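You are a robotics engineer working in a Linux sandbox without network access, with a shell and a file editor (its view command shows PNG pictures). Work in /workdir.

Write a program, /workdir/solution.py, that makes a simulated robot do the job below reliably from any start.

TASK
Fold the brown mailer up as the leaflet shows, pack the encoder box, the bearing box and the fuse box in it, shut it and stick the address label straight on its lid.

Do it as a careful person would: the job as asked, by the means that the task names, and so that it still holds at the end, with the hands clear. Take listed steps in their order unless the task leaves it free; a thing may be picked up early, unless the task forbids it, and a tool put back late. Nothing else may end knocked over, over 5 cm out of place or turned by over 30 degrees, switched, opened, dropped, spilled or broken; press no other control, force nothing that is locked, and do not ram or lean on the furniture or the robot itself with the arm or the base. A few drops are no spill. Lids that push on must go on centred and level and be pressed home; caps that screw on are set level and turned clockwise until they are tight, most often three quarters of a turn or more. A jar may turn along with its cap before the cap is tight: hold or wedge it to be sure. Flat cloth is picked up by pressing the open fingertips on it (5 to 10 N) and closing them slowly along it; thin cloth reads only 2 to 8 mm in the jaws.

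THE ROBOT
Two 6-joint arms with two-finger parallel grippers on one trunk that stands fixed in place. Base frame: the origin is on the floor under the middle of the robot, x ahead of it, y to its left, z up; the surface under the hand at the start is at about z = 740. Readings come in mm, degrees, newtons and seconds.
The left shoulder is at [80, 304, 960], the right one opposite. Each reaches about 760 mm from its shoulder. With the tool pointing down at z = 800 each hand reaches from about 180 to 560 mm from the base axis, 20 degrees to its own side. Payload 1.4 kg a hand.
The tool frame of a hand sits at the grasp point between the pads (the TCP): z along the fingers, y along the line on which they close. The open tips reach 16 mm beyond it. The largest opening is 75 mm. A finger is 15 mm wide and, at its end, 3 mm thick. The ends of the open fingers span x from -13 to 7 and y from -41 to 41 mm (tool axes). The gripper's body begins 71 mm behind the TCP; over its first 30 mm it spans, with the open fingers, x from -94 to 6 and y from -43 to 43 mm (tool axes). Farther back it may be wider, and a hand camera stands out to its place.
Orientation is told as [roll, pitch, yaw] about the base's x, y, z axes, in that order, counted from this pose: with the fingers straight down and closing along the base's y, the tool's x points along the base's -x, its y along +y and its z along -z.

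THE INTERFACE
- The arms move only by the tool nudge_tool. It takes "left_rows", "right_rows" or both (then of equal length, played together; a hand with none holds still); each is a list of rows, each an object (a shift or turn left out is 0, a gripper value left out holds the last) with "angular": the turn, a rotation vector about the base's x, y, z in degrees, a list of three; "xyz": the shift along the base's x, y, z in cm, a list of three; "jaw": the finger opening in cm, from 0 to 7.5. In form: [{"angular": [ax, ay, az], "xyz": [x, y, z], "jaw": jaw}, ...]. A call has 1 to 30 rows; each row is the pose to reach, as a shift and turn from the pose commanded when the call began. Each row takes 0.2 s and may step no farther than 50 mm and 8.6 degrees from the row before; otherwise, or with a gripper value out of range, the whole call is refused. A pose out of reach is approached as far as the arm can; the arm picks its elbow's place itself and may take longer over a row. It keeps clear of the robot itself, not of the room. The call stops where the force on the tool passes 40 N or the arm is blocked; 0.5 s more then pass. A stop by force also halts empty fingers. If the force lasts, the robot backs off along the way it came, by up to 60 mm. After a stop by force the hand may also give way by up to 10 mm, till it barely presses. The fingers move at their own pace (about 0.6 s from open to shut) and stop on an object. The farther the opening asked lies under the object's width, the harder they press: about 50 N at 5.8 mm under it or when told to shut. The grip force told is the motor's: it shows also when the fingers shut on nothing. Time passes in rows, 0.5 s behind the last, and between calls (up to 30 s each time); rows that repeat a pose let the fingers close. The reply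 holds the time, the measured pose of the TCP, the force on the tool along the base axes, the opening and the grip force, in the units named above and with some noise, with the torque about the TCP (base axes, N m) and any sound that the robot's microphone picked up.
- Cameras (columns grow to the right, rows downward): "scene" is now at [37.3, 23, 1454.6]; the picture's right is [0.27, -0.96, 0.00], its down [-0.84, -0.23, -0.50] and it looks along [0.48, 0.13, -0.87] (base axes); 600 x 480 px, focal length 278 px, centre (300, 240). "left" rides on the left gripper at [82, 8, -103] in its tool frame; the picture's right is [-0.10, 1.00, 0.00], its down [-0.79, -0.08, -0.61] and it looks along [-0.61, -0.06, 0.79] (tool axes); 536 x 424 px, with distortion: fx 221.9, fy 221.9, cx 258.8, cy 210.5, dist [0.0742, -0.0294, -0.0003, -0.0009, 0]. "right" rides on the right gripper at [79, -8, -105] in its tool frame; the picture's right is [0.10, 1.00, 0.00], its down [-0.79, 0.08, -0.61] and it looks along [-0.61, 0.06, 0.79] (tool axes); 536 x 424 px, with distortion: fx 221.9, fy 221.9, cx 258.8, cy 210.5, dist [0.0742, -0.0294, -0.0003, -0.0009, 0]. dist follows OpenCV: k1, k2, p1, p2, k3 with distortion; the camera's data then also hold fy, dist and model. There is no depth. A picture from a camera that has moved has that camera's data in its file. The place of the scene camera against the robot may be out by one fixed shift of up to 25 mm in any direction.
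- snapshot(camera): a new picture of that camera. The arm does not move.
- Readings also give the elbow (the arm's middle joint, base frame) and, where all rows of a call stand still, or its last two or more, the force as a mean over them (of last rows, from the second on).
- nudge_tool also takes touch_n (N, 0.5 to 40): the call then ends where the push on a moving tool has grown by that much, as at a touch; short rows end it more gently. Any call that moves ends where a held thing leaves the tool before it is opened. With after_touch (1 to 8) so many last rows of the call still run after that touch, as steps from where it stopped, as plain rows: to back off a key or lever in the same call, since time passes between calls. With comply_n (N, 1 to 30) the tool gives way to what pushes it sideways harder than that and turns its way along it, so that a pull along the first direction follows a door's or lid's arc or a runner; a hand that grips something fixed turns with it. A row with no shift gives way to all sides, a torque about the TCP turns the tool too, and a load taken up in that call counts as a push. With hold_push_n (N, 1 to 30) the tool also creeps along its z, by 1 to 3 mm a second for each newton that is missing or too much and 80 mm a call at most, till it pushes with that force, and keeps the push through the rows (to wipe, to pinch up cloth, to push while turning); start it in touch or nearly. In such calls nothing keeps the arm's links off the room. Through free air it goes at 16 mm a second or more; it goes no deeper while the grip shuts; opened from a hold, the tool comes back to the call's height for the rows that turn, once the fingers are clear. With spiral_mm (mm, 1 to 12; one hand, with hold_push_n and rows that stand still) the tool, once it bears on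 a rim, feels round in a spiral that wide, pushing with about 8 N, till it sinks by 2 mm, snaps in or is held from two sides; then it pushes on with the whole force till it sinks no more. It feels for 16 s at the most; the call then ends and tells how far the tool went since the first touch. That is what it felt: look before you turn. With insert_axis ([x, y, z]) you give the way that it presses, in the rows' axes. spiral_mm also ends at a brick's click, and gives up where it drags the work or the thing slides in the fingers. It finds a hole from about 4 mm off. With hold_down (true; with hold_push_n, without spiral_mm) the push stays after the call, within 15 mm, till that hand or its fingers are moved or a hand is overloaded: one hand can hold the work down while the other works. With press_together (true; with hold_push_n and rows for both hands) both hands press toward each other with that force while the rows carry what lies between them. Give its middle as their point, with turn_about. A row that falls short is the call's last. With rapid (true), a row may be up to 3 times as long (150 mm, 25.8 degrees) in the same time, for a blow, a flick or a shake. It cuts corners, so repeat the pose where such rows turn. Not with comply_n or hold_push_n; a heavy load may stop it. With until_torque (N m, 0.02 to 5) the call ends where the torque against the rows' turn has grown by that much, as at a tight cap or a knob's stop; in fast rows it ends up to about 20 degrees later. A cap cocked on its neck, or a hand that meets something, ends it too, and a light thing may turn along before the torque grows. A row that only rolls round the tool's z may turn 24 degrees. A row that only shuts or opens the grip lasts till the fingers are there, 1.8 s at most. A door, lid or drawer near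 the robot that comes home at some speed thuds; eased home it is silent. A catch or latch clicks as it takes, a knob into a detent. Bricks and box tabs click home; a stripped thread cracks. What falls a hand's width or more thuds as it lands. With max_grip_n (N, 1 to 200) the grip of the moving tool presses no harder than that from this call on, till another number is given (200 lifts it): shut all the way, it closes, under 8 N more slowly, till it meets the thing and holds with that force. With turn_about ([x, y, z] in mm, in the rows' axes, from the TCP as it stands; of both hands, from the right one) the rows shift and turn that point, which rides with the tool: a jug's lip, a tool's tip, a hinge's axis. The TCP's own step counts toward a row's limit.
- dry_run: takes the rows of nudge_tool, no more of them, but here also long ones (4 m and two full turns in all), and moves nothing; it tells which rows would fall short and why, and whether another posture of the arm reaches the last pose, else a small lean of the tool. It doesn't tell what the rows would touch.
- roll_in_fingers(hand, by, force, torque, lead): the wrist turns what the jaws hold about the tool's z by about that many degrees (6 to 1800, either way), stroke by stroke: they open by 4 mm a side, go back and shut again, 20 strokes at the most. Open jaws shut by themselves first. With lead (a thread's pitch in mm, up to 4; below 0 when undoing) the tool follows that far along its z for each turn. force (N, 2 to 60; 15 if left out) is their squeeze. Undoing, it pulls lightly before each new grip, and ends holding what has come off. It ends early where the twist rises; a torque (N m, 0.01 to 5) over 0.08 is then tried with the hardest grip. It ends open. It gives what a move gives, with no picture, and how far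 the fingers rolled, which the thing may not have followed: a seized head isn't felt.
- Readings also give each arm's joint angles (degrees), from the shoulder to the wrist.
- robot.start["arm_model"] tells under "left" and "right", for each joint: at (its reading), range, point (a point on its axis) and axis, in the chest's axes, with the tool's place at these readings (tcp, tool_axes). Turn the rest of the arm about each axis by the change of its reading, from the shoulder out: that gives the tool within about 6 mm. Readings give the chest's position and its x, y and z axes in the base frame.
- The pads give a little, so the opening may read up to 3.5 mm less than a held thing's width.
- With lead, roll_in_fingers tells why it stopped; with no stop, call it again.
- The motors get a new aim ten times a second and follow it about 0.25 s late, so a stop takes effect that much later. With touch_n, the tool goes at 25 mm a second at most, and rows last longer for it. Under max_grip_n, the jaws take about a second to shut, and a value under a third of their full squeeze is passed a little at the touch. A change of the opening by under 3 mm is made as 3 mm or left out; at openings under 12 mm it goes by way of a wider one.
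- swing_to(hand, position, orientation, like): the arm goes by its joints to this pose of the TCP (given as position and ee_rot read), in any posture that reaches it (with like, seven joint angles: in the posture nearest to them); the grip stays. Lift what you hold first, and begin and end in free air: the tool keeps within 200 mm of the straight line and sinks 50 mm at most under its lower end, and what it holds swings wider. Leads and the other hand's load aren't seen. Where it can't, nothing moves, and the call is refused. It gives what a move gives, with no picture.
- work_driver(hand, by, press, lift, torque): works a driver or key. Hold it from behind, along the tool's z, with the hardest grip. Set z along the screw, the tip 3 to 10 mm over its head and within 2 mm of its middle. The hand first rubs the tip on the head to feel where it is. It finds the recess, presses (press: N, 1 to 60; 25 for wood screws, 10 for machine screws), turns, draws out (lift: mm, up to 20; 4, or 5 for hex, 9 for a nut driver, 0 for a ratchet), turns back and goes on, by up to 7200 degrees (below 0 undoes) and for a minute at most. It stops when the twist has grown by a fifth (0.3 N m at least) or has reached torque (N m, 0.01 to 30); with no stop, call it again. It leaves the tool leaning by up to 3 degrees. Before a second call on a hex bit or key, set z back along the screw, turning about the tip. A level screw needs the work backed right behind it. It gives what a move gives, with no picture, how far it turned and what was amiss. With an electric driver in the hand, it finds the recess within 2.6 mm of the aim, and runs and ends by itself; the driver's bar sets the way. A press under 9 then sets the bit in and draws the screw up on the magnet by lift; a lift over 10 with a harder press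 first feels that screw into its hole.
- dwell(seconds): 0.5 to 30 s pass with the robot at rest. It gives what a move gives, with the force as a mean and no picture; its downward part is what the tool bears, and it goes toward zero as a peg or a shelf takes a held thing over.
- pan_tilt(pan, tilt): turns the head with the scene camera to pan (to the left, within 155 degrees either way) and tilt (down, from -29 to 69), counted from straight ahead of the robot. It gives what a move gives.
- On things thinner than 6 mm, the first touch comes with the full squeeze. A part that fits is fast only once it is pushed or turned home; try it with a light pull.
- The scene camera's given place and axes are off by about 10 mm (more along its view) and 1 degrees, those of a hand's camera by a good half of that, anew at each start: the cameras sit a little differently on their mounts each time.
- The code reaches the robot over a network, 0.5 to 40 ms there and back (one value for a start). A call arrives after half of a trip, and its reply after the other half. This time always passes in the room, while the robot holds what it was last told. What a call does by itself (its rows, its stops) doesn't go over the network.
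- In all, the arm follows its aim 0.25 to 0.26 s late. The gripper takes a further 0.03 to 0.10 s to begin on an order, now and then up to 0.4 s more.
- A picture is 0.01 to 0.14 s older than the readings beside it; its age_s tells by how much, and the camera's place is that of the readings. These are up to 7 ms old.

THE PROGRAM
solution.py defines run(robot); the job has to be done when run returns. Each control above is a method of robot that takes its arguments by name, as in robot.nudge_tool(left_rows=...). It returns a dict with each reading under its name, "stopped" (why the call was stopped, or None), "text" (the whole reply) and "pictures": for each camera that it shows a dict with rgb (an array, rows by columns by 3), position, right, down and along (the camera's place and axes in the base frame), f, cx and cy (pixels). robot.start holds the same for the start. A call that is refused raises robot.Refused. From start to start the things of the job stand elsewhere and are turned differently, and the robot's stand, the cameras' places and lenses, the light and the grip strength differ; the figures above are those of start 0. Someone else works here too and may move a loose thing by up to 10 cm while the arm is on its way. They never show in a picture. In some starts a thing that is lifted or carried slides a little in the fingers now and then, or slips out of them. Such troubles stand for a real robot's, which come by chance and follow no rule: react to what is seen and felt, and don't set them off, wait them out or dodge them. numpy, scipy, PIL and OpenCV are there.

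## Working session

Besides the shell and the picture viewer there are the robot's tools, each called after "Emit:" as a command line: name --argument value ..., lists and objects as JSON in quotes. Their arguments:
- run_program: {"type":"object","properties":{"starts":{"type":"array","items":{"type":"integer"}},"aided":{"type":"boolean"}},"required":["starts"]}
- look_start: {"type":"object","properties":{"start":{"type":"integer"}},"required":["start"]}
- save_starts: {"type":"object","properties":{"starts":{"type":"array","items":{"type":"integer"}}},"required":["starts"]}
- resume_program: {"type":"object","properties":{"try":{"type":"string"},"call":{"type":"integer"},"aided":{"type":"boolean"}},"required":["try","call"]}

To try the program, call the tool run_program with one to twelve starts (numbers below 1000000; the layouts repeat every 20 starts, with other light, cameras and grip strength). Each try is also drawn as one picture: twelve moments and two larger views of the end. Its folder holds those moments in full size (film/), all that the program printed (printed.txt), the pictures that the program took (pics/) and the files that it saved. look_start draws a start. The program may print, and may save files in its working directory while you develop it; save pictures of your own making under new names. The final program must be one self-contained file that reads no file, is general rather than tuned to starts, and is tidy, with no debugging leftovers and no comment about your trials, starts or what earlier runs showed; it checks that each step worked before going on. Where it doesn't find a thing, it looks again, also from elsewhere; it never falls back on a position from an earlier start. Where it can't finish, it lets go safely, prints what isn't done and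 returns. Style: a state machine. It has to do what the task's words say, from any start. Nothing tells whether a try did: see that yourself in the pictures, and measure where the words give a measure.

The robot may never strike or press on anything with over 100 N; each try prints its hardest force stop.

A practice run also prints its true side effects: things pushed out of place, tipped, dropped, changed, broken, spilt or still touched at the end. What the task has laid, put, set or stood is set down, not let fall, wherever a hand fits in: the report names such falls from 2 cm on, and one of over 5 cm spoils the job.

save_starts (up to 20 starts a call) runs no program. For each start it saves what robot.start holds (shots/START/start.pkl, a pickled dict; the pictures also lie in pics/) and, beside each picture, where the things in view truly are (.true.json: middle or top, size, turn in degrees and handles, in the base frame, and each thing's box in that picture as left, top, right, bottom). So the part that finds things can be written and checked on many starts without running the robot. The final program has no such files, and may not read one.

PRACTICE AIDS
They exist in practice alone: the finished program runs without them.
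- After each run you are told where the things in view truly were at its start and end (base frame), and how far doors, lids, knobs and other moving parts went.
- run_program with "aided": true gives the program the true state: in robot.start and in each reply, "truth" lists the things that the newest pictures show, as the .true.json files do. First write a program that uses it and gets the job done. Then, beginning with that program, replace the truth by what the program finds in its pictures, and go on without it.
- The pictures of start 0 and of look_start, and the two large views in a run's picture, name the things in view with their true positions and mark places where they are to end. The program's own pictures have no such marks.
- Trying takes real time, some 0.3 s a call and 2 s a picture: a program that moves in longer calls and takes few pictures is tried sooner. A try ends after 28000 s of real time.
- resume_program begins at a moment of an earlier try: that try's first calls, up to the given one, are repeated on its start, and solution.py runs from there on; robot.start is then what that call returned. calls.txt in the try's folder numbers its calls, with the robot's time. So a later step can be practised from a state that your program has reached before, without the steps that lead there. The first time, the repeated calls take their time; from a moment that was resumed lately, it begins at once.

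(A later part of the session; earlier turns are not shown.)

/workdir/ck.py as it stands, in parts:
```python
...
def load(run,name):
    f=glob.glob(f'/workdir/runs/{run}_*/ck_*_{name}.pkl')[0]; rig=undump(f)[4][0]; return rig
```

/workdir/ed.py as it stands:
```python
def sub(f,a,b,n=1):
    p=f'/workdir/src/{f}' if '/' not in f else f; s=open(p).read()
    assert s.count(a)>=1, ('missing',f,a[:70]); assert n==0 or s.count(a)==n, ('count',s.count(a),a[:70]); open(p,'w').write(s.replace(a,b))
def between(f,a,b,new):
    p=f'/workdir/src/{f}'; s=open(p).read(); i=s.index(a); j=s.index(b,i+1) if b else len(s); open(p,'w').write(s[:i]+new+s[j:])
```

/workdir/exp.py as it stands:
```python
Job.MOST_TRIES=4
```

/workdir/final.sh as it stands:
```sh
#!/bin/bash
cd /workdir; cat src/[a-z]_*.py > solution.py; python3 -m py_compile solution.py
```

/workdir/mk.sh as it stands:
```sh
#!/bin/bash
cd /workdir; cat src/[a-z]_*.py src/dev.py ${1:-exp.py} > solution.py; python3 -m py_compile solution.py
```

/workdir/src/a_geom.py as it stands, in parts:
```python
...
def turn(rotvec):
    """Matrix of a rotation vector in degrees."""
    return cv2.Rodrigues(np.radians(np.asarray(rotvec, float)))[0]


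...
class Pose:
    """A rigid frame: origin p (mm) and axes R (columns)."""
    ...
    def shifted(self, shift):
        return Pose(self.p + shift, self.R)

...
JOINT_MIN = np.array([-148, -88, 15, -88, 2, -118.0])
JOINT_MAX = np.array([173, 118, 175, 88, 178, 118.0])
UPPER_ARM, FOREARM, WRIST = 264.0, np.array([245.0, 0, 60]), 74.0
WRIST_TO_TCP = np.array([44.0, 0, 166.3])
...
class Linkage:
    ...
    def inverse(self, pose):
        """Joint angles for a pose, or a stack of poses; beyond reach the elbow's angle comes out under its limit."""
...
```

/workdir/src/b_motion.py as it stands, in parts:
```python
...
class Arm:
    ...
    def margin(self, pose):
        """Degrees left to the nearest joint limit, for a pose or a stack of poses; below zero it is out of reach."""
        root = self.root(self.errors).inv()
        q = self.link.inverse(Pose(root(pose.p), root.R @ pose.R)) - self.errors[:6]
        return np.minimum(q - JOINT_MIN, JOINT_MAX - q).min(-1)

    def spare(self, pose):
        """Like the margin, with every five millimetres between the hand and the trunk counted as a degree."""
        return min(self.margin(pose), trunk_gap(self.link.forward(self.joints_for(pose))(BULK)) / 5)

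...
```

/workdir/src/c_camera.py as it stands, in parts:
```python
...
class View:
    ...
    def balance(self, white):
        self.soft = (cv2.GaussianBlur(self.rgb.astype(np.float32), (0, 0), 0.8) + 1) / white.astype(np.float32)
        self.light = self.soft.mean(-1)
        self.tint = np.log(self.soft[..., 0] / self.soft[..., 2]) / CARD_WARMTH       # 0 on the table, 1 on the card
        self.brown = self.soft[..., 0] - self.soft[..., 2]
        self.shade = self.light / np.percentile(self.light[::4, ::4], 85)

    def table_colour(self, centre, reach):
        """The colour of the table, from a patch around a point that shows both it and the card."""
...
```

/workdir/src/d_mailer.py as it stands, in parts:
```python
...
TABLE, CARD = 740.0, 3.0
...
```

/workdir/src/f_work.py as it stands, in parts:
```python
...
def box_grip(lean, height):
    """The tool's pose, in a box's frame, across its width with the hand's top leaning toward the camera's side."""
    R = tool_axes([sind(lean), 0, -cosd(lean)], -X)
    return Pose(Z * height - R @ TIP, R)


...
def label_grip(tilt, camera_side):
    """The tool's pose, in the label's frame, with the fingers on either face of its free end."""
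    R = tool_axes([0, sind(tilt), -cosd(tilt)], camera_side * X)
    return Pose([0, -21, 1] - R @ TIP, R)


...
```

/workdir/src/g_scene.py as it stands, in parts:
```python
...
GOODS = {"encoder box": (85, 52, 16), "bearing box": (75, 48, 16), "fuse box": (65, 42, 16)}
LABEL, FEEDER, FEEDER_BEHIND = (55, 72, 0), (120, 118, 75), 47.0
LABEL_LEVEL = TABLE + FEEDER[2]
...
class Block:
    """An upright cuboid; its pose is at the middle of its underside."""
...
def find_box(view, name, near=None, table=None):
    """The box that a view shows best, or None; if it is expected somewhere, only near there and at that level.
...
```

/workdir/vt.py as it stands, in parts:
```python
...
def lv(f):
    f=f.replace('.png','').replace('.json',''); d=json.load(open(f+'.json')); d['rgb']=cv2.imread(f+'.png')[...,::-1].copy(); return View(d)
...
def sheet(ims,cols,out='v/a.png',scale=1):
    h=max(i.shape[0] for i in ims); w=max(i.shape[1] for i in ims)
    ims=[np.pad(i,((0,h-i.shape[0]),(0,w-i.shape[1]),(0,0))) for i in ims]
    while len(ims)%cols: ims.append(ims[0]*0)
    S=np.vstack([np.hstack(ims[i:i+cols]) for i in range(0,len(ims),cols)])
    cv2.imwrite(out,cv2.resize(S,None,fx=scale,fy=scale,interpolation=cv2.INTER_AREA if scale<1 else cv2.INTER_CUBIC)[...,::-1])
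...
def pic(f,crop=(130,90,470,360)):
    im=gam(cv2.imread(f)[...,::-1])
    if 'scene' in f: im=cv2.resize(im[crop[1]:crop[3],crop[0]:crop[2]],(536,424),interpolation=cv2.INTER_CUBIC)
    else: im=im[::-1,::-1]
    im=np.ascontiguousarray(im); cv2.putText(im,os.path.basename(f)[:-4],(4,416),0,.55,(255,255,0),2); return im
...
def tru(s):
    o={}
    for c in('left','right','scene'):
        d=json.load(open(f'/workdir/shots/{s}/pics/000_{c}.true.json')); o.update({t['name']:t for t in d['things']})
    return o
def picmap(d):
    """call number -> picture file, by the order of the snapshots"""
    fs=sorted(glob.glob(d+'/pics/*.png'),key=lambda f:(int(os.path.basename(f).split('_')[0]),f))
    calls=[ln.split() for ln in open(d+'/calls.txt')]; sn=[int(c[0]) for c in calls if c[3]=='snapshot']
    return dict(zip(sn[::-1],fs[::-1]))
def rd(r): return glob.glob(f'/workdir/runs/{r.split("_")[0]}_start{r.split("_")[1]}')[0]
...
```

```bash
cd /workdir; python3 - <<'EOF'
from vt import *
ims=[]
for r,ns in (('171_105',('642_left','645_scene','647_left','653_scene')),('171_107',('681_left','684_scene','689_left','695_scene')),('171_101',('077_scene','080_left','086_left','099_left'))):
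    ims+=[pic(rd(r)+f'/pics/{n}.png',crop=(60,90,400,360)) for n in ns]
sheet(ims,4,scale=.65)
d=rd('171_101'); pm=picmap(d)
calls={int(ln.split()[0]):ln.split() for ln in open(d+'/calls.txt')}
print(' '.join(f"{c}:{calls[c][1]}:{os.path.basename(pm[c])[:-4]}" for c in sorted(pm) if 60<c<200))
for r,a,b in (('171_105',570,650),('171_107',590,680)):
    d=rd(r); calls={int(ln.split()[0]):ln.split() for ln in open(d+'/calls.txt')};pm=picmap(d)
    print(r,' '.join(f"{c}{os.path.basename(pm[c])[3:-4] if c in pm else calls[c][3][0]}" for c in range(a,b)))
EOF
```

```text
61:86.7:074_right 63:90.4:076_scene 64:93.5:077_scene 65:94.2:078_scene 67:97.7:080_left 72:104.2:086_left 82:123.8:099_left 96:149.1:116_scene 98:153.9:118_left 112:184.2:135_scene 116:187.5:139_left 117:187.6:140_right 120:193.8:143_scene 122:198.6:145_left 136:229.0:162_scene 139:231.3:165_left 140:231.3:166_right 143:237.3:169_scene 145:241.7:171_left 163:276.5:191_scene 164:276.5:192_left 165:276.5:193_right 175:297.1:204_scene 176:297.1:205_left 177:297.1:206_right 185:314.9:215_scene 186:314.9:216_left 187:315.0:217_right 190:321.5:220_scene 195:328.5:225_left
171_105 570_left 571_right 572n 573_left 574n 575_left 576n 577n 578n 579n 580n 581_scene 582_right 583n 584n 585n 586n 587n 588n 589n 590n 591n 592n 593_scene 594_left 595_right 596n 597d 598d 599d 600_left 601n 602n 603_scene 604n 605_left 606n 607n 608n 609n 610n 611_scene 612d 613d 614d 615_right 616n 617n 618n 619n 620n 621n 622n 623_scene 624_left 625_right 626n 627d 628d 629d 630_left 631n 632n 633n 634n 635n 636_scene 637_right 638n 639n 640n 641n 642n 643n 644n 645_scene 646_left 647_right 648n 649d
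171_107 590d 591d 592d 593_left 594n 595n 596n 597n 598n 599_scene 600_right 601n 602n 603n 604n 605n 606n 607n 608_scene 609_left 610d 611d 612d 613_right 614n 615d 616d 617d 618_left 619n 620n 621n 622n 623n 624n 625_scene 626_right 627n 628n 629n 630n 631n 632n 633n 634n 635n 636_scene 637_left 638_right 639n 640_left 641n 642n 643_scene 644n 645d 646d 647d 648_left 649n 650n 651n 652n 653n 654_scene 655_right 656n 657n 658n 659n 660n 661n 662n 663_scene 664_left 665_right 666n 667d 668d 669d 670_left 671n 672n 673n 674n 675n 676_scene 677_right 678n 679n
```

View /workdir/v/a.png

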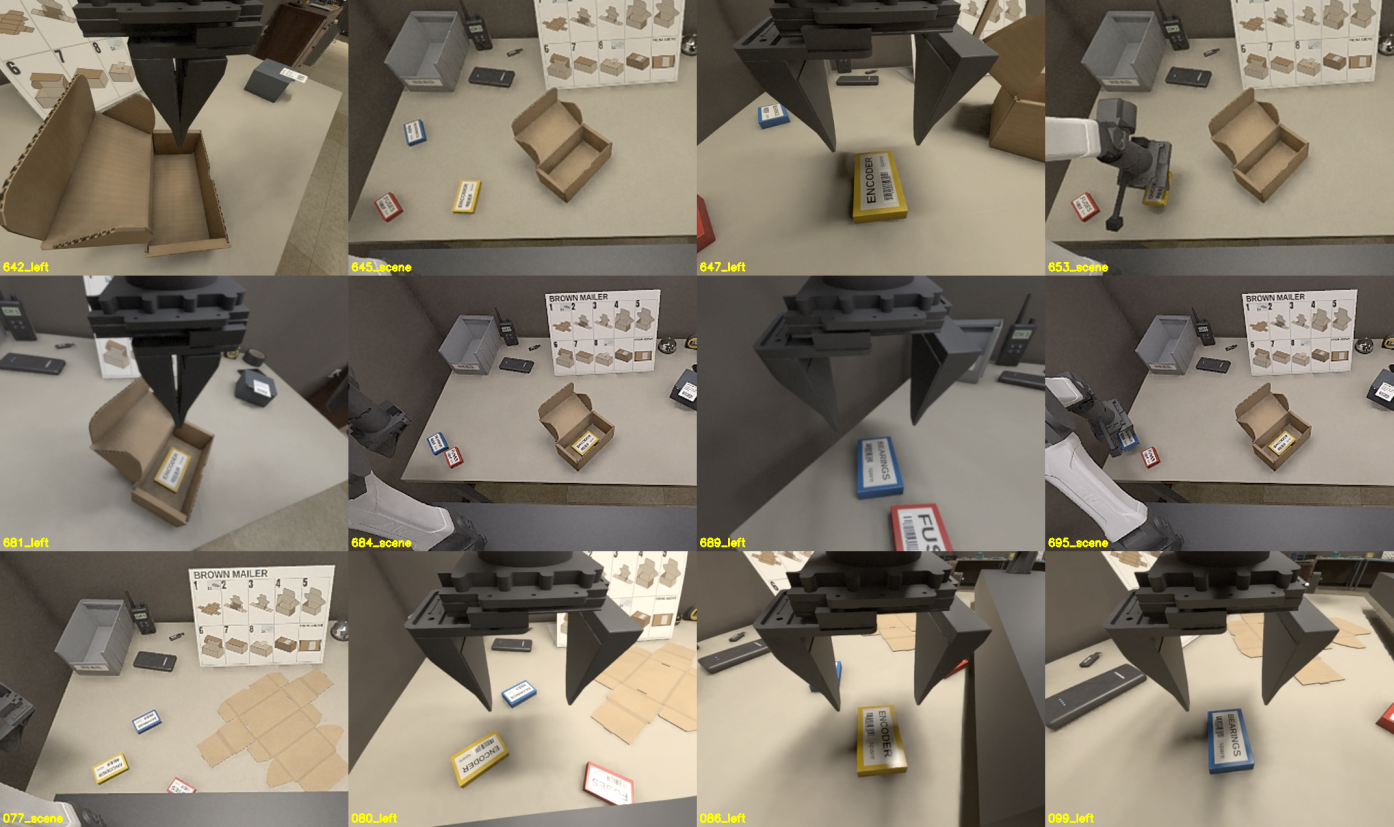

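```bash
cd /workdir; python3 - <<'EOF'
from vt import *
ims=[pic(rd('171_101')+f'/pics/{n}.png',crop=(60,90,400,360)) for n in ('116_scene','118_left','135_scene','143_scene','145_left','162_scene','169_scene','171_left','191_scene')]
sheet(ims,3,scale=.7)
EOF
sed -n '96,112p;120,136p' runs/171_start101/calls.txt | tr '\n' ';'; ls runs/171_start101/film
```

```text
96 149.1 s snapshot;97 153.9 s nudge_tool;98 153.9 s snapshot;99 155.5 s nudge_tool;100 157.4 s nudge_tool;101 158.4 s nudge_tool;102 159.7 s nudge_tool;103 160.8 s nudge_tool;104 164.4 s nudge_tool;105 166.5 s nudge_tool;106 169.0 s nudge_tool;107 172.6 s nudge_tool;108 174.7 s nudge_tool;109 176.7 s nudge_tool;110 181.6 s nudge_tool;111 184.2 s nudge_tool;112 184.2 s snapshot;120 193.8 s snapshot;121 198.6 s nudge_tool;122 198.6 s snapshot;123 200.3 s nudge_tool;124 202.2 s nudge_tool;125 203.6 s nudge_tool;126 204.9 s nudge_tool;127 206.1 s nudge_tool;128 209.5 s nudge_tool;129 211.6 s nudge_tool;130 213.9 s nudge_tool;131 217.5 s nudge_tool;132 219.7 s nudge_tool;133 221.6 s nudge_tool;134 226.4 s nudge_tool;135 229.0 s nudge_tool;136 229.0 s snapshot;00_0s.png
01_139s.png
02_438s.png
03_614s.png
04_808s.png
05_958s.png
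06_1074s.png
07_1212s.png
08_1256s.png
09_1297s.png
10_1323s.png
11_1424s.png
```

View /workdir/v/a.png

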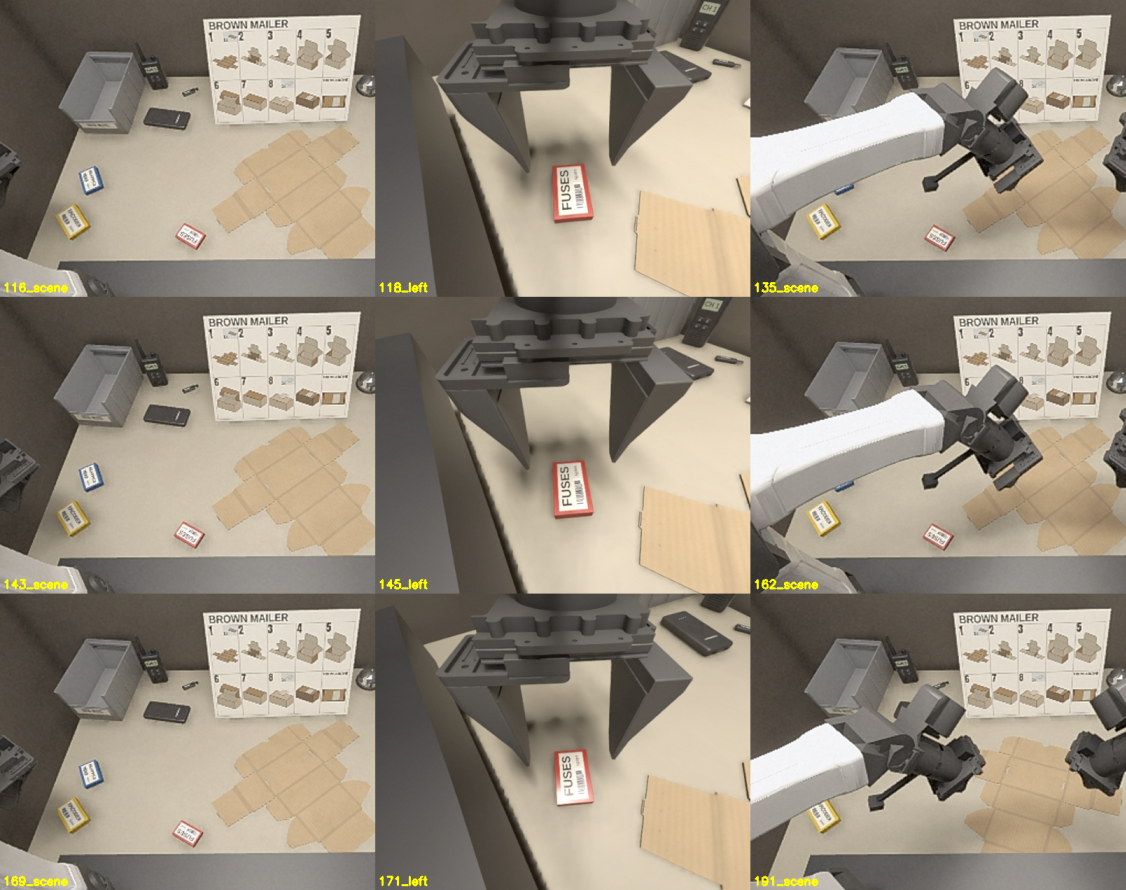

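```bash
cd /workdir; cat > t50.py <<'EOF'
from vt import *
import pickle
st=pickle.load(open('shots/0/start.pkl','rb'))
arm=Arm('left',st)
d=rd('171_101')
fs=sorted(glob.glob(d+'/pics/*scene.png'),key=lambda f:int(os.path.basename(f).split('_')[0]))
for f in fs[8:22]:
    v=lv(f); v.balance(lv(fs[3]).table_colour(np.array([440,0,TABLE]),(130,450)))
    b=find_box(v,'fuse box')
    if b: print(os.path.basename(f),np.round(b.place),[ (l,round(max(arm.link.inverse(e*box_grip(l,5))[2] for e in (b.pose,b.pose*Pose(R=turn(Z*180))) if arm.margin(e*box_grip(l,5))>-30) if any(arm.margin(e*box_grip(l,5))>-30 for e in (b.pose,b.pose*Pose(R=turn(Z*180)))) else -1)) for l in (-30,-20,-10,0,10,20)])
b=Block(GOODS['fuse box'],(193,179,61))
print([(l,[round(arm.spare(e*box_grip(l,5)),1) for e in (b.pose,b.pose*Pose(R=turn(Z*180)))]) for l in (10, 20, 0, -10, 30, -20, 38, -30, -38, 45)])
EOF
python3 t50.py; sed -n '1,215p' src/h_plan.py
```

```text
143_scene.png [244. 189.  63.] [(-30, 138), (-20, 143), (-10, 146), (0, 148), (10, 148), (20, 148)]
162_scene.png [239. 192.  63.] [(-30, 139), (-20, 144), (-10, 147), (0, 149), (10, 150), (20, 150)]
169_scene.png [239. 192.  62.] [(-30, 138), (-20, 143), (-10, 147), (0, 149), (10, 150), (20, 149)]
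220_scene.png [451. 411.  15.] [(-30, -1), (-20, 14), (-10, 59), (0, 80), (10, 96), (20, 110)]
288_scene.png [452. 411.  15.] [(-30, -1), (-20, 13), (-10, 59), (0, 79), (10, 96), (20, 110)]
312_scene.png [451. 411.  16.] [(-30, -1), (-20, 13), (-10, 59), (0, 79), (10, 96), (20, 110)]
[(10, [np.float64(-7.7), np.float64(-11.9)]), (20, [np.float64(-8.9), np.float64(-10.1)]), (0, [np.float64(-6.4), np.float64(-14.2)]), (-10, [np.float64(-5.2), np.float64(-16.0)]), (30, [np.float64(-11.5), np.float64(-8.9)]), (-20, [np.float64(-4.1), np.float64(-17.0)]), (38, [np.float64(-13.8), np.float64(-8.3)]), (-30, [np.float64(-3.0), np.float64(-17.8)]), (-38, [np.float64(-2.6), np.float64(-18.2)]), (45, [np.float64(-19.9), np.float64(-7.0)])]


# ------------------------------------------------------ where to look from

SIGHT = unit([-0.3, 0, 0.95])       # in tool axes, the middle of what a hand's camera sees beyond the fingers
TILTS = np.mgrid[-40:41:8, -40:41:8, -30:31:30].reshape(3, -1).T
HAND = np.vstack(hand_parts(60))


def vantage(rig, arm, target, axes, distance):
    """The free pose nearest to the given tool axes and distance from which a hand's camera sees a point."""
    tries = [(tilt, far) for tilt in TILTS for far in (-30, 0, 40, 80, 130, 190)]
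    tilts, fars = map(np.array, zip(*tries))
    R = Rotation.from_rotvec(tilts, degrees=True).as_matrix() @ axes
    places = target - R @ SIGHT * (distance + fars[:, None]) - R @ arm.mount.p
    cloud = lambda points: places[:, None] + np.einsum("nij,kj->nki", R, points)
    lack = (np.maximum(5 - arm.margin(Pose(places, R)), 0) + np.maximum(15 - trunk_gap(cloud(BULK)), 0)
            + np.maximum(35 - rig.table.clearance(cloud(HAND)).min(1), 0) + np.maximum(TABLE + 75 - places[:, 2], 0))
    cost = 50 * lack + np.linalg.norm(tilts * [1, 1, 0.5], axis=1) + np.abs(fars) / 4
    obstacles, rooms = rig.obstacles(arm), {}
    for i in np.argsort(cost)[:600]:
        rooms[i] = (hand_gap(Pose(places[i], R[i]), 75, obstacles[:, :3]) - obstacles[:, 3]).min() - 10 * lack[i]
        if rooms[i] + 10 * lack[i] > 35:
            break
    best = max(rooms, key=lambda i: min(rooms[i], 35))
    return Pose(places[best], R[best])


def parked(arm):
    return Pose([255, -520 * arm.link.sign, 950], facing(35 * arm.link.sign, 0))


# ------------------------------------------------ where to put the mailer

GRID_STEP = np.array([15, 15, 10])
PLACES = np.mgrid[215:591:15, -210:271:15, -180:180:10].astype(float)
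PLACES_SHAPE, PLACES = PLACES.shape[1:], PLACES.reshape(3, -1).T
HOPELESS, REGRIP = 8000.0, 300.0        # costs are reckoned in millimetres of way


def yielded(step):
    """Roughly the pose that has to be commanded for a step's push."""
    twist = np.cross(step.pose.R @ WRIST_TO_TCP / 1000, step.push) / STIFFNESS[-1]
    return step.pose.nudged(np.r_[2 * step.push + np.cross(twist, step.pose.R @ WRIST_TO_TCP), np.degrees(twist)])


def thinned(poses, mm, deg):
    kept = []
    for pose in poses:
        if not any(np.linalg.norm(pose.p - k.p) < mm and np.trace(pose.R.T @ k.R) > 1 + 2 * cosd(deg) for k in kept):
            kept.append(pose)
    return kept


class Sketch:
    """Stands in for the rig and only notes the steps that some work takes."""

    class Hand:
        def __init__(self, side):
            self.side, self.steps, self.width = side, [], 0.0

    def __init__(self, work, mailer):
        self.left, self.right = self.Hand("left"), self.Hand("right")
        self.first, self.clicks, self.attempt = None, 0, 0
        work(self, mailer)

    go, other = Rig.go, Rig.other

    def reach(self, arm, pose, jaw=None, settle=0):
        self.first = self.first or (arm.side, pose, jaw)
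        self.play({arm: [Step(pose, jaw)]})

    def play(self, paths, settle=0, **options):
        for arm, steps in paths.items():
            for step in steps:
                arm.width = arm.width if step.jaw is None else step.jaw
                arm.steps.append(step)
            arm.pose = arm.goal = steps[-1].pose

    def ignore(self, *what, **how):
        pass

    wait = expect = expect_at = ignore

    def glance(self, guess, **how):
        return guess.mailer


def placed(places, points):
    """Points of the mailer's frame for each of many places (x, y, yaw)."""
    c, s = cosd(places[:, 2:]), sind(places[:, 2:])
    x, y, z = np.asarray(points, float).T
    return np.stack([places[:, :1] + c * x - s * y, places[:, 1:2] + s * x + c * y, z + 0 * c], -1)


def least(measure, places, points):
    """For each place of the mailer, the least that a measure gives over some points of its frame."""
    parts = np.array_split(places, 1 + len(places) * len(points) // 100000)
    return np.concatenate([measure(placed(part, points)).min(1) for part in parts])


def apart(places, place, mm, deg):
    """How far places lie from one, counted in so many millimetres and degrees."""
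    off = places - place
    return np.hypot(np.linalg.norm(off[..., :2], axis=-1) / mm, wrap(off[..., 2]) / deg)


def at_origin(mailer):
    return Mailer((0, 0, 0), mailer.angles)


def shortfall(value, wanted):
    """Nought where a value is as wanted, one where it is zero, and more below that."""
    return np.maximum(1 - value / wanted, 0) ** 2


def reach_left(arm, poses, places):
    """For each place of the mailer, the degrees that the arm has to spare over some poses in its frame."""
    spare = np.full(len(places), 30.0)
    turns = Rotation.from_euler("z", places[:, 2:], degrees=True).as_matrix()
    for pose in poses:
        live = np.nonzero(spare > 0)[0]
        margin = arm.margin(Pose(placed(places[live], [pose.p])[:, 0], turns[live] @ pose.R))
        spare[live] = np.min([spare[live], margin, 2 + trunk_gap(placed(places[live], pose(BULK))) / 2.5], 0)
    return spare


def shape_cost(table, mailer, places):
    """How badly the mailer suits each place: by coming near other things, the robot or the table's edge."""
    outline = at_origin(mailer).locate(CORNERS, CORNER_PANEL)
    off_stand = lambda points: np.minimum(np.maximum(points[..., 0] - 150, TABLE + 50 - points[..., 2]), points[..., 0] - 50)
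    room = least(lambda points: np.minimum(table.clearance(points), off_stand(points)), places, outline)
    support = least(table.support, places, [outline.mean(0), np.zeros(3)])
    return 1500 * (shortfall(room, 30) + shortfall(support - 30, 45))


def work_cost(rig, work, mailer, places):
    """How badly each place suits some work: for the arms' reach, the hands' room and the table's support."""
    sketch, cost = Sketch(work, at_origin(mailer)), np.zeros(len(places))
    for arm, steps in ((rig.left, sketch.left.steps), (rig.right, sketch.right.steps)):
        if steps:
            spare = reach_left(arm, thinned([yielded(step) for step in steps] + [step.pose for step in steps], 14, 6), places)
            cost += np.where(spare > 0, 1500 * shortfall(spare, 7), HOPELESS)
            live = places[cost < HOPELESS]
            cloud = np.vstack([pose(HAND) for pose in thinned([step.pose for step in steps], 30, 15)])
            room = least(rig.table.clearance, live, cloud)
            pressed = [step.pose(TIP) for step in steps if step.push[2] < -2 and step.pose(TIP)[2] < TABLE + 10] + [np.zeros(3)]
            support = least(rig.table.support, live, pressed[::3] + pressed[-1:])
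            cost[cost < HOPELESS] += 1500 * (shortfall(room, 20) + shortfall(support, 25))
    return cost


# ---------------------------------------------------- getting it there

def onward(a, b):
    """The direction from one pose to the next, fading where they are close."""
    return (b.p - a.p) / (np.linalg.norm(b.p - a.p) + 1)


class Drag:
    """Slides the flat blank under the closed fingers of both hands."""

    SPOTS = np.mgrid[-230:231:20, -110:271:20, 0:1].reshape(3, -1).T.astype(float)
    FORCE = 7.0

    def __init__(self, rig):
        self.rig = rig

    def works(self, places):
        return np.ones(len(places), bool)

    def spots(self, mailer):
        """Points well inside the panels that lie flat, and clear of those that don't."""
        flat = np.nonzero(mailer.axes[:, 2, 2] > cosd(4))[0]
        depth = cv2.distanceTransform(np.isin(PANEL_MAP, flat).astype(np.uint8), cv2.DIST_L2, 5) / 2
        spots = self.SPOTS[depth[tuple(((self.SPOTS[:, 1::-1] + 300) * 2).astype(int).T)] > 15]
        standing = at_origin(mailer).skin()
        standing = standing[standing[:, 2] > TABLE + 40]
        return spots[cdist(spots[:, :2], standing[:, :2]).min(1, initial=999) > 70] + Z * (TABLE + CARD)

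    def tools(self, arm, tips):
        """The tool's poses over some points: with the tips plumb under the wrist if it can reach, or else they dig in."""
        out = (tips - arm.link.root) * [1, 1, 0]
        back = np.interp(np.linalg.norm(out, axis=-1, keepdims=True), (235, 290, 480, 520, 620), (2, 8, 8, 13, 36))
        R = Rotation.from_rotvec((np.cross(unit(out), Z) * back).reshape(-1, 3), degrees=True).as_matrix()
        R = R.reshape(*tips.shape, 3) @ turn(X * 10 * arm.link.sign) @ FINGERS_DOWN
        return Pose(tips - R @ TIP, R)

    def choose(self, mailer, places):
        """For each hand the spot that suits a way best, or None."""
        spots, table, merits = self.spots(mailer), self.rig.table, []
        tracks = placed(places, spots)
        for arm in self.rig.arms.values():
            tools = self.tools(arm, tracks)
            cloud = lambda points: tools.p[..., None, :] + np.einsum("...ij,kj->...ki", tools.R, points)
            spare = [table.support(tracks) / 3 - 4, trunk_gap(cloud(BULK)) / 3, table.clearance(cloud(HAND)).min(-1) / 3 - 2]
            spare += [arm.margin(Pose(tools.p + Z * up, tools.R)) - 2 for up in (-15, 60)]
            merits.append(np.min(spare, (0, 1)).clip(None, 10))
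        dx, dy = np.moveaxis(tracks[:, :, None, :2] - tracks[:, None, :, :2], -1, 0)
        apart = np.maximum(dy - 120, np.minimum(np.abs(dx) - 215, dy + 20)).min(0)
        merit = np.minimum(np.minimum(merits[0][:, None], merits[1]), apart / 8) + np.minimum(apart, 160) / 1000
        pair = np.unravel_index(merit.argmax(), merit.shape)
        if merit[pair] > 1:
            return dict(zip(self.rig.arms.values(), spots[list(pair)]))

    def stroke(self, arm, track):
        """Steps along a piece of track, at the height at which the fingers feel the card."""
        felt = Z * (arm.pose.p[2] - track[0].p[2] - 1)
        return [Step(b.shifted(felt), push=self.FORCE * (0.55 * onward(a, b) - Z)) for a, b in zip(track, track[1:])]

    def slide(self, mailer, places):
        """Goes as much of the way as one setting of the fingers allows; returns the place reached, or None."""
        places = places[:1 + np.nonzero(np.abs(places[:, 2] - places[0, 2]) <= 62)[0].max()]
        while not (spots := self.choose(mailer, places)):
            if len(places) <= 2:
```

```bash
cd /workdir; cat > /tmp/p.py <<'EOF'
from ed import *
sub('src/a_geom.py', "UPPER_ARM, FOREARM, WRIST =", "SLACK = np.array([0, 0, 17, 0, 0, 0])       # kept to the lower limits: a nearly straight arm is not where it reads\nUPPER_ARM, FOREARM, WRIST =")
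sub('src/b_motion.py', "np.minimum(q - JOINT_MIN, JOINT_MAX - q).min(-1)", "np.minimum(q - JOINT_MIN - SLACK, JOINT_MAX - q).min(-1)")
EOF
PYTHONPATH=. python3 /tmp/p.py; ./final.sh; cat > t51.py <<'EOF'
from vt import *
import pickle, solution
st=pickle.load(open('shots/0/start.pkl','rb'))
L,R=Arm('left',st),Arm('right',st)
leans=(10, 20, 0, -10, 30, -20, 38, -30, -38, 45)
for s in range(20):
    t=tru(s); out=[]
    for n in GOODS:
        if n not in t: out.append('?'); continue
        b=Block(GOODS[n],(*t[n]['centre'][:2],t[n]['yaw'])); r=[]
        for sl in (0,17):
            solution.SLACK[2]=sl
            r.append(sum(any(min(L.spare(e*box_grip(l,5)),L.spare((e*box_grip(l,5)).shifted(60*Z)))>3.5 for e in (b.pose,b.pose*Pose(R=turn(Z*180)))) for l in leans))
        out.append(f'{r[0]}>{r[1]}')
    a=t.get('address label')
    if a:
        lab=Block(LABEL,(*a['centre'][:2],a['yaw']),LABEL_LEVEL)
        for side in (-1,1):
            p=lab.pose*label_grip(40,side); out.append(f'side{side}: q3={R.link.inverse(p)[2]:.0f} m={min(R.margin(p),R.margin(p.shifted(-70*p.R[:,2]))):.0f}')
    print(s,*out,sep='  ')
EOF
python3 t51.py; cat fk.sh; sed -n '555,620p' src/f_work.py
```

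```text
0  10>10  7>7  10>10  side-1: q3=125 m=48  side1: q3=141 m=-5
1  6>6  10>10  0>0  side-1: q3=140 m=34  side1: q3=155 m=-1
2  3>2  7>7  10>10  side-1: q3=41 m=9  side1: q3=84 m=-26
3  7>7  10>10  5>5  side-1: q3=159 m=15  side1: q3=158 m=15
4  5>4  4>4  10>10  side-1: q3=154 m=21  side1: q3=167 m=4
5  5>5  10>10  6>6  side-1: q3=140 m=35  side1: q3=157 m=-12
6  3>3  8>8  9>9  side-1: q3=141 m=30  side1: q3=149 m=21
7  5>5  10>10  5>4  side-1: q3=114 m=-7  side1: q3=94 m=58
8  6>6  7>7  4>4  side-1: q3=157 m=17  side1: q3=161 m=13
9  5>5  7>7  7>7  side-1: q3=155 m=-57  side1: q3=134 m=41
10  7>7  10>10  3>2  side-1: q3=161 m=14  side1: q3=169 m=6
11  10>10  10>10  2>2  side-1: q3=105 m=43  side1: q3=130 m=-52
12  3>3  10>10  4>4  side-1: q3=134 m=8  side1: q3=122 m=49
13  4>4  8>8  10>10  side-1: q3=163 m=-9  side1: q3=147 m=28
14  1>1  8>8  8>8  side-1: q3=129 m=45  side1: q3=146 m=-7
15  10>10  4>4  6>6  side-1: q3=176 m=-1  side1: q3=168 m=7
16  9>9  10>10  7>7  side-1: q3=140 m=16  side1: q3=131 m=39
17  4>4  9>9  3>3  side-1: q3=115 m=52  side1: q3=137 m=-28
18  10>10  5>4  10>10  side-1: q3=138 m=37  side1: q3=154 m=-9
19  10>10  6>6  7>5  side-1: q3=129 m=28  side1: q3=126 m=39
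#!/bin/bash
cd /workdir; A=(); B=(); i=0; for s in "$@"; do if ((i++%2)); then B+=($s); else A+=($s); fi; done
(timeout 570 python3 fake.py ${A[@]} > v/f1.txt 2>&1 & timeout 570 python3 fake.py ${B[@]} > v/f2.txt 2>&1; wait); cat v/f1.txt v/f2.txt | grep -v '^The m'; for s in "$@"; do grep 'WAY\|LOW\|ROUTE\|TROUB' v/fake$s.txt | sed 's/array//; s/  */ /g' | awk -v s=$s '/WAY/{split($0,a," "); if (a[6]+0<400) next} {print s": "$0}' | cut -c1-150; done
    return Pose([0, -21, 1] - R @ TIP, R)


def feel_level(rig, arm, point, R):
    """The height at which the closed fingers meet a level face near a point, and so stop following their command."""
    pose = Pose(point - R @ TIP, R)
    rig.reach(arm, pose.shifted(40 * Z), 0)
    rig.go(arm, pose.shifted(16 * Z), settle=1, mm=8)
    heights = [arm.pose(TIP)[2]]
    while len(heights) < 5 or heights[-5] - heights[-1] > 4:
        if arm.goal.p[2] < pose.p[2] - 36:
            raise Trouble("the fingers feel nothing")
        rig.go(arm, arm.goal.shifted(-4 * Z), settle=1)
        heights.append(arm.pose(TIP)[2])
    let_go(rig, arm)
    return heights[-3] - np.abs(R[2, :2]) @ [8, 3]


def held_label(camera_side):
    """Where the label should be, in the axes of the tool that holds it; its weight bends it a little."""
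    R = label_grip(48, camera_side).R.T @ turn(-X * 45)
    return Pose(TIP + R @ [0, 21, 0], R)


def take_label(rig, label, camera_side):
    arm, pose = rig.right, label.pose * label_grip(40, camera_side)
    rig.reach(arm, pose.shifted(-40 * pose.R[:, 2]), 44)
    rig.go(arm, pose, mm=10, settle=1)
    rig.play({arm: [Step(pose, width) for width in (24, 12, 0)]}, 3)
    arm.load = held_label(camera_side)(Block(LABEL, (0, 0, 0), 0).corners)
    rig.go(arm, pose.shifted(label.pose.R @ [0, -20, 60]), mm=8, settle=1)


def over_lid(mailer, camera_side, v=-4, up=65, width=0.0):
    """The tool's pose with the lower finger's end over the label's place on the lid."""
    R = mailer.pose.R @ label_grip(48, camera_side).R
    tips = [LABEL_AT[0], LABEL_AT[1] + v + cosd(48) * width / 2, LID_TOP + up + sind(48) * width / 2]
    return Pose(mailer.pose(tips) - R @ TIP, R)


def lay_label(rig, mailer, camera_side, mend=Pose()):
    """Sets the label's far end on the lid and lays it down; the left hand holds it there while the right one slips off.

    The mending pose, in the tool's axes, makes up for how the label really sits in the fingers."""
    arm, at = rig.right, lambda *where: over_lid(mailer, camera_side, *where) * mend
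    rig.reach(arm, at(), settle=1)
    for angle in (45, 40, 34, 26, 16, 6):
        rig.go(arm, at(36 - 57 * cosd(angle), 57 * sind(angle)), settle=1, mm=4)
    arm.load = np.zeros((0, 3))
    press(rig, rig.left, mailer.pose([LABEL_AT[0], LABEL_AT[1] + 17, LID_TOP]), leaning(mailer, 18, -25), 5)
    rig.play({arm: [Step(at(-21, 6, width), width) for width in (5, 10, 14)]}, 2)
    rig.go(arm, at(-66, 6, 14), mm=4)
    rig.go(arm, arm.goal.shifted(Z * 40))
    let_go(rig, rig.left)


def smooth_label(rig, mailer, middle=LABEL_AT):
    """Presses the label on, spot by spot."""
    R = leaning(mailer, 25, -10)
    spots = [(0, 0), (0, -22), (-17, -25), (17, -25), (17, 0), (-17, 0), (-17, 25), (0, 25), (17, 25)]
    poses = [Pose(mailer.pose([*np.add(middle, spot), LID_TOP + 3]) - R @ TIP, R) for spot in spots]
    rig.reach(rig.left, poses[0].shifted(30 * Z), 0)
    for pose in poses:
        at = lambda up, push=0.0: Step(pose.shifted(Z * up), push=-Z * push)
        rig.play({rig.left: [at(14), at(14), at(8), at(3), at(-1)]})
        rig.play({rig.left: [at(-1, 1.5), at(-1, 3), at(-1, 4.5), at(-1, 4.5), at(-1, 2), at(3), at(14)]})
```

```bash
cd /workdir; ./mk.sh exp.py; head -30 fake.py | cut -c1-200; time timeout 420 ./fk.sh 2 14 11 19
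```

```text
import solution as S, sys, pickle, io
from vt import *
class Fake:
    class Refused(Exception): pass
    def __init__(s,start):
        s.start=dict(pickle.load(open(f'shots/{start}/start.pkl','rb'))); s.o={k:v for k,v in s.start.items() if k not in('pictures','truth')}; s.o['text']=''; s.o['stopped']=None
        s.P={a:Pose(s.o[a+'_position'],from_rpy(s.o[a+'_ee_rot'])) for a in SIDES}
    def nudge_tool(s,**k):
        for a in SIDES:
            if a+'_rows' in k:
                rows=k[a+'_rows']; r=rows[-1]; s.P[a]=s.P[a].nudged(np.r_[np.array(r['xyz'])*10,r['angular']]); n=len(rows)
                s.o[a+'_position']=s.P[a].p; s.o[a+'_ee_rot']=Rotation.from_matrix(s.P[a].R@FINGERS_DOWN.T).as_euler('xyz',degrees=True)
                for r in rows:
                    if 'jaw' in r: s.o[a+'_grip_width']=r['jaw']*10
        s.o['clock']+=.2*n+.5; return dict(s.o)
    def dwell(s,seconds): s.o['clock']+=seconds; return dict(s.o)
S.PLAY[:]=1e-3; S.BACKLASH[:]=0; S.PLAY_PER_LOAD[:]=0; S.DROOP[:]=0; S.STIFFNESS[:]*=1
S.Rig.expect=S.Rig.expect_at=lambda *a:None
def obs(job,arms,guesses=None,shift=3): job.rig.mailer=guesses[0][0] if guesses else job.rig.mailer
S.Rig.glance=lambda *a,**k:None; S.Job.still_there=lambda *a:True; S.Job.sight_label=lambda j,s:j.rig.table.label; S.Job.observe=obs; S.Job.sight_blank=lambda j:None; S.Job.lies_inside=lambda *a:True;
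S.find_box=lambda v,n,near=None,table=None:S.JOB[0].rig.table.boxes[n]; S.Job.find_label=lambda j:j.rig.table.label; S.find_label=lambda v:S.JOB[0].rig.table.label
S.find_label_near=lambda v,f:f
S.checkpoint=lambda *a:None; S.DEV.update(stop=None,abort=True)
for s in map(int,sys.argv[1:]):
    p,t=undump(glob.glob(f'runs/*_start{s}/survey.pkl')[0]); v=View(p); t={**tru(s),**t}
    v.balance(v.table_colour([440,0,740],(130,450))); o=t['brown mailer']; TB=Mailer([*o['centre'][:2],o['yaw']])
    v.doubt=np.array([15.]*3+[1.]*3); v=Fit([v],TB,doubts()).views[0]
    S.LOG[0]=open(f'v/fake{s}.txt','w'); r=Counting(Fake(s)); r.T={}; job=Job(r); S.JOB[:]=[job]; rig=job.rig; t0=time.time(); S.T0[0]=t0
    rig.play({a:line(a.goal,parked(a),jaw=75) for a in rig.arms.values()})
    for solid in rig.left.solids()+rig.right.solids(): v.hide(solid,10)
TROUBLE shut the lid has not followed the fingers
2 shut 13 t=835 cpu=29 calls=398 ways 10 LOW 0 ROUTE 3
Traceback (most recent call last):
  File "/workdir/fake.py", line 25, in <module>
    p,t=undump(glob.glob(f'runs/*_start{s}/survey.pkl')[0]); v=View(p); t={**tru(s),**t}
               ~~~~~~~~~~~~~~~~~~~~~~~~~~~~~~~~~~~~~~~~^^^
IndexError: list index out of range
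Traceback (most recent call last):
  File "/workdir/fake.py", line 25, in <module>
    p,t=undump(glob.glob(f'runs/*_start{s}/survey.pkl')[0]); v=View(p); t={**tru(s),**t}
               ~~~~~~~~~~~~~~~~~~~~~~~~~~~~~~~~~~~~~~~~^^^
IndexError: list index out of range
2:  ROUTE right penalty [2024. 0.] ends [ 6. 20.]
2:  ROUTE right penalty [2038. 0.] ends [ 6. 20.]
2:  ROUTE left penalty [3036.] ends [20. 20.]
2: !! TROUBLE shut the lid has not followed the fingers
grep: v/fake14.txt: No such file or directory
grep: v/fake11.txt: No such file or directory
grep: v/fake19.txt: No such file or directory

real	0m29.516s
user	0m29.564s
sys	0m0.395s
```

```bash
cd /workdir; ls runs/*/survey.pkl | tr '\n' ' '; S=$(ls runs/*/survey.pkl | sed 's/.*start\([0-9]*\).*/\1/' | sort -nu | tr '\n' ' '); echo; echo $S; time ./fk.sh $S | grep -v "lid has not followed"
```

```text
runs/147_start0/survey.pkl runs/147_start1/survey.pkl runs/147_start2/survey.pkl runs/147_start3/survey.pkl runs/147_start4/survey.pkl runs/147_start5/survey.pkl runs/147_start6/survey.pkl runs/147_start7/survey.pkl runs/147_start8/survey.pkl runs/147_start9/survey.pkl 
0 1 2 3 4 5 6 7 8 9
0 shut 13 t=784 cpu=27 calls=372 ways 8 LOW 0 ROUTE 3
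2 shut 13 t=835 cpu=29 calls=398 ways 10 LOW 0 ROUTE 3
4 shut 13 t=783 cpu=25 calls=371 ways 8 LOW 0 ROUTE 3
6 shut 13 t=815 cpu=25 calls=388 ways 9 LOW 0 ROUTE 1
8 shut 13 t=799 cpu=26 calls=380 ways 8 LOW 0 ROUTE 3
Traceback (most recent call last):
  File "/workdir/fake.py", line 32, in <module>
    try: job.run()
         ~~~~~~~^^
  File "/workdir/solution.py", line 2277, in run
    self.state = getattr(self, self.state)()
                 ~~~~~~~~~~~~~~~~~~~~~~~~~^^
  File "/workdir/solution.py", line 2855, in <lambda>
    old=getattr(cls,name); setattr(cls,name,lambda self,*a,**k:f(old,self,*a,**k))
                                                               ~^^^^^^^^^^^^^^^^^
  File "/workdir/solution.py", line 2918, in _
    try: return old(job)
                ~~~^^^^^
  File "/workdir/solution.py", line 2309, in clear
    self.put_aside(name)
    ~~~~~~~~~~~~~~^^^^^^
  File "/workdir/solution.py", line 2698, in put_aside
    if poses := self.box_poses(self.flat_box(name, attempt > 0), grips):
                               ~~~~~~~~~~~~~^^^^^^^^^^^^^^^^^^^
  File "/workdir/solution.py", line 2510, in flat_box
    rig, box = self.rig, self.find_box(name, anew)
                         ~~~~~~~~~~~~~^^^^^^^^^^^^
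  File "/workdir/solution.py", line 2505, in find_box
    table.update(table.label, table.boxes | {name: self.search(self.rig.left, finder, centres)})
                                                   ~~~~~~~~~~~^^^^^^^^^^^^^^^^^^^^^^^^^^^^^^^^
  File "/workdir/solution.py", line 2491, in search
    if found := finder(rig.overview()):
                       ~~~~~~~~~~~~^^
  File "/workdir/solution.py", line 2855, in <lambda>
    old=getattr(cls,name); setattr(cls,name,lambda self,*a,**k:f(old,self,*a,**k))
                                                               ~^^^^^^^^^^^^^^^^^
  File "/workdir/solution.py", line 2877, in _
    v=old(rig); v.pic=f'{rig.robot.n}_scene'; v.white=rig.white; return v
  File "/workdir/solution.py", line 558, in overview
    view = View(self.robot.snapshot(camera="scene")["pictures"]["scene"], self.white)
                ^^^^^^^^^^^^^^^^^^^
  File "/workdir/solution.py", line 2794, in __getattr__
    f=getattr(s._r,name)
AttributeError: 'Fake' object has no attribute 'snapshot'
0:  ROUTE right penalty [2054. 0.] ends [ 5. 20.]
0:  ROUTE right penalty [2054. 0.] ends [ 5. 20.]
0:  ROUTE left penalty [3036.] ends [20. 20.]
2:  ROUTE right penalty [2024. 0.] ends [ 6. 20.]
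2:  ROUTE right penalty [2038. 0.] ends [ 6. 20.]
2:  ROUTE left penalty [3036.] ends [20. 20.]
3:  ROUTE right penalty [2055. 0.] ends [ 6. 20.]
3:  ROUTE right penalty [2055. 0.] ends [ 6. 20.]
3:  ROUTE left penalty [3036.] ends [20. 20.]
4:  ROUTE right penalty [2054. 0.] ends [ 5. 20.]
4:  ROUTE right penalty [2054. 0.] ends [ 5. 20.]
4:  ROUTE left penalty [3036.] ends [20. 20.]
5:  ROUTE right penalty [2055. 0.] ends [ 6. 20.]
5:  ROUTE right penalty [2055. 0.] ends [ 6. 20.]
5:  ROUTE left penalty [3036.] ends [20. 20.]
5:  ROUTE left penalty [0] ends [20. -9.]
6:  ROUTE left penalty [3036.] ends [20. 20.]
8:  ROUTE right penalty [2054. 0.] ends [ 5. 20.]
8:  ROUTE right penalty [2054. 0.] ends [ 5. 20.]
8:  ROUTE left penalty [3036.] ends [20. 20.]
9:  WAY cost 1098 best goal 544@[335. 90. 0.] ('Drag', 'left', ([0., 0., 0.])) [335. 90. 0.]
9:  WAY cost 936 best goal 544@[335. 90. 0.] ('Drag', 'left', ([0., 0., 0.])) [335. 90. 0.]
real	2m12.890s
user	2m13.861s
sys	0m1.159s
```

```bash
cd /workdir; grep -B3 -A2 "3036" v/fake0.txt | cut -c1-170; ./fk.sh 3 5 7 9 | grep -v "lid has not followed\|2054\|2055\|3036"
```

```text
 [306] take_wall: r[38,-47,50] e[0,0,0] w14.0 
 [307] take_wall: r[38,-47,50] e[0,0,0] w0.0 
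 [308] take_wall: r[40,-50,44] e[1,-4,-6] w0.0 
   ROUTE left penalty [3036.] ends [20. 20.]
 [310] bend_tuck: l[-35,115,180] e[0,0,0] w14.0 
 [311] bend_tuck: l[-35,115,180] e[0,0,0] w0.0 
3 shut 13 t=795 cpu=24 calls=380 ways 8 LOW 0 ROUTE 1
7 shut 13 t=785 cpu=26 calls=371 ways 8 LOW 0 ROUTE 3
5 shut 13 t=782 cpu=25 calls=372 ways 7 LOW 0 ROUTE 3
9 shut 13 t=817 cpu=27 calls=388 ways 9 LOW 0 ROUTE 3
5:  ROUTE right penalty [2022. 0.] ends [ 6. 20.]
5:  ROUTE right penalty [2037. 0.] ends [ 6. 20.]
9:  WAY cost 1098 best goal 544@[335. 90. 0.] ('Drag', 'left', ([0., 0., 0.])) [335. 90. 0.]
9:  WAY cost 936 best goal 544@[335. 90. 0.] ('Drag', 'left', ([0., 0., 0.])) [335. 90. 0.]
```

```bash
cd /workdir; ./final.sh; cp -r src old/src_174; cp solution.py old/final_174.py; diff old/final_171.py solution.py
```

```text
113a114
> SLACK = np.array([0, 0, 17, 0, 0, 0])       # kept to the lower limits: a nearly straight arm is not where it reads
315c316
<         return np.minimum(q - JOINT_MIN, JOINT_MAX - q).min(-1)
---
>         return np.minimum(q - JOINT_MIN - SLACK, JOINT_MAX - q).min(-1)
```

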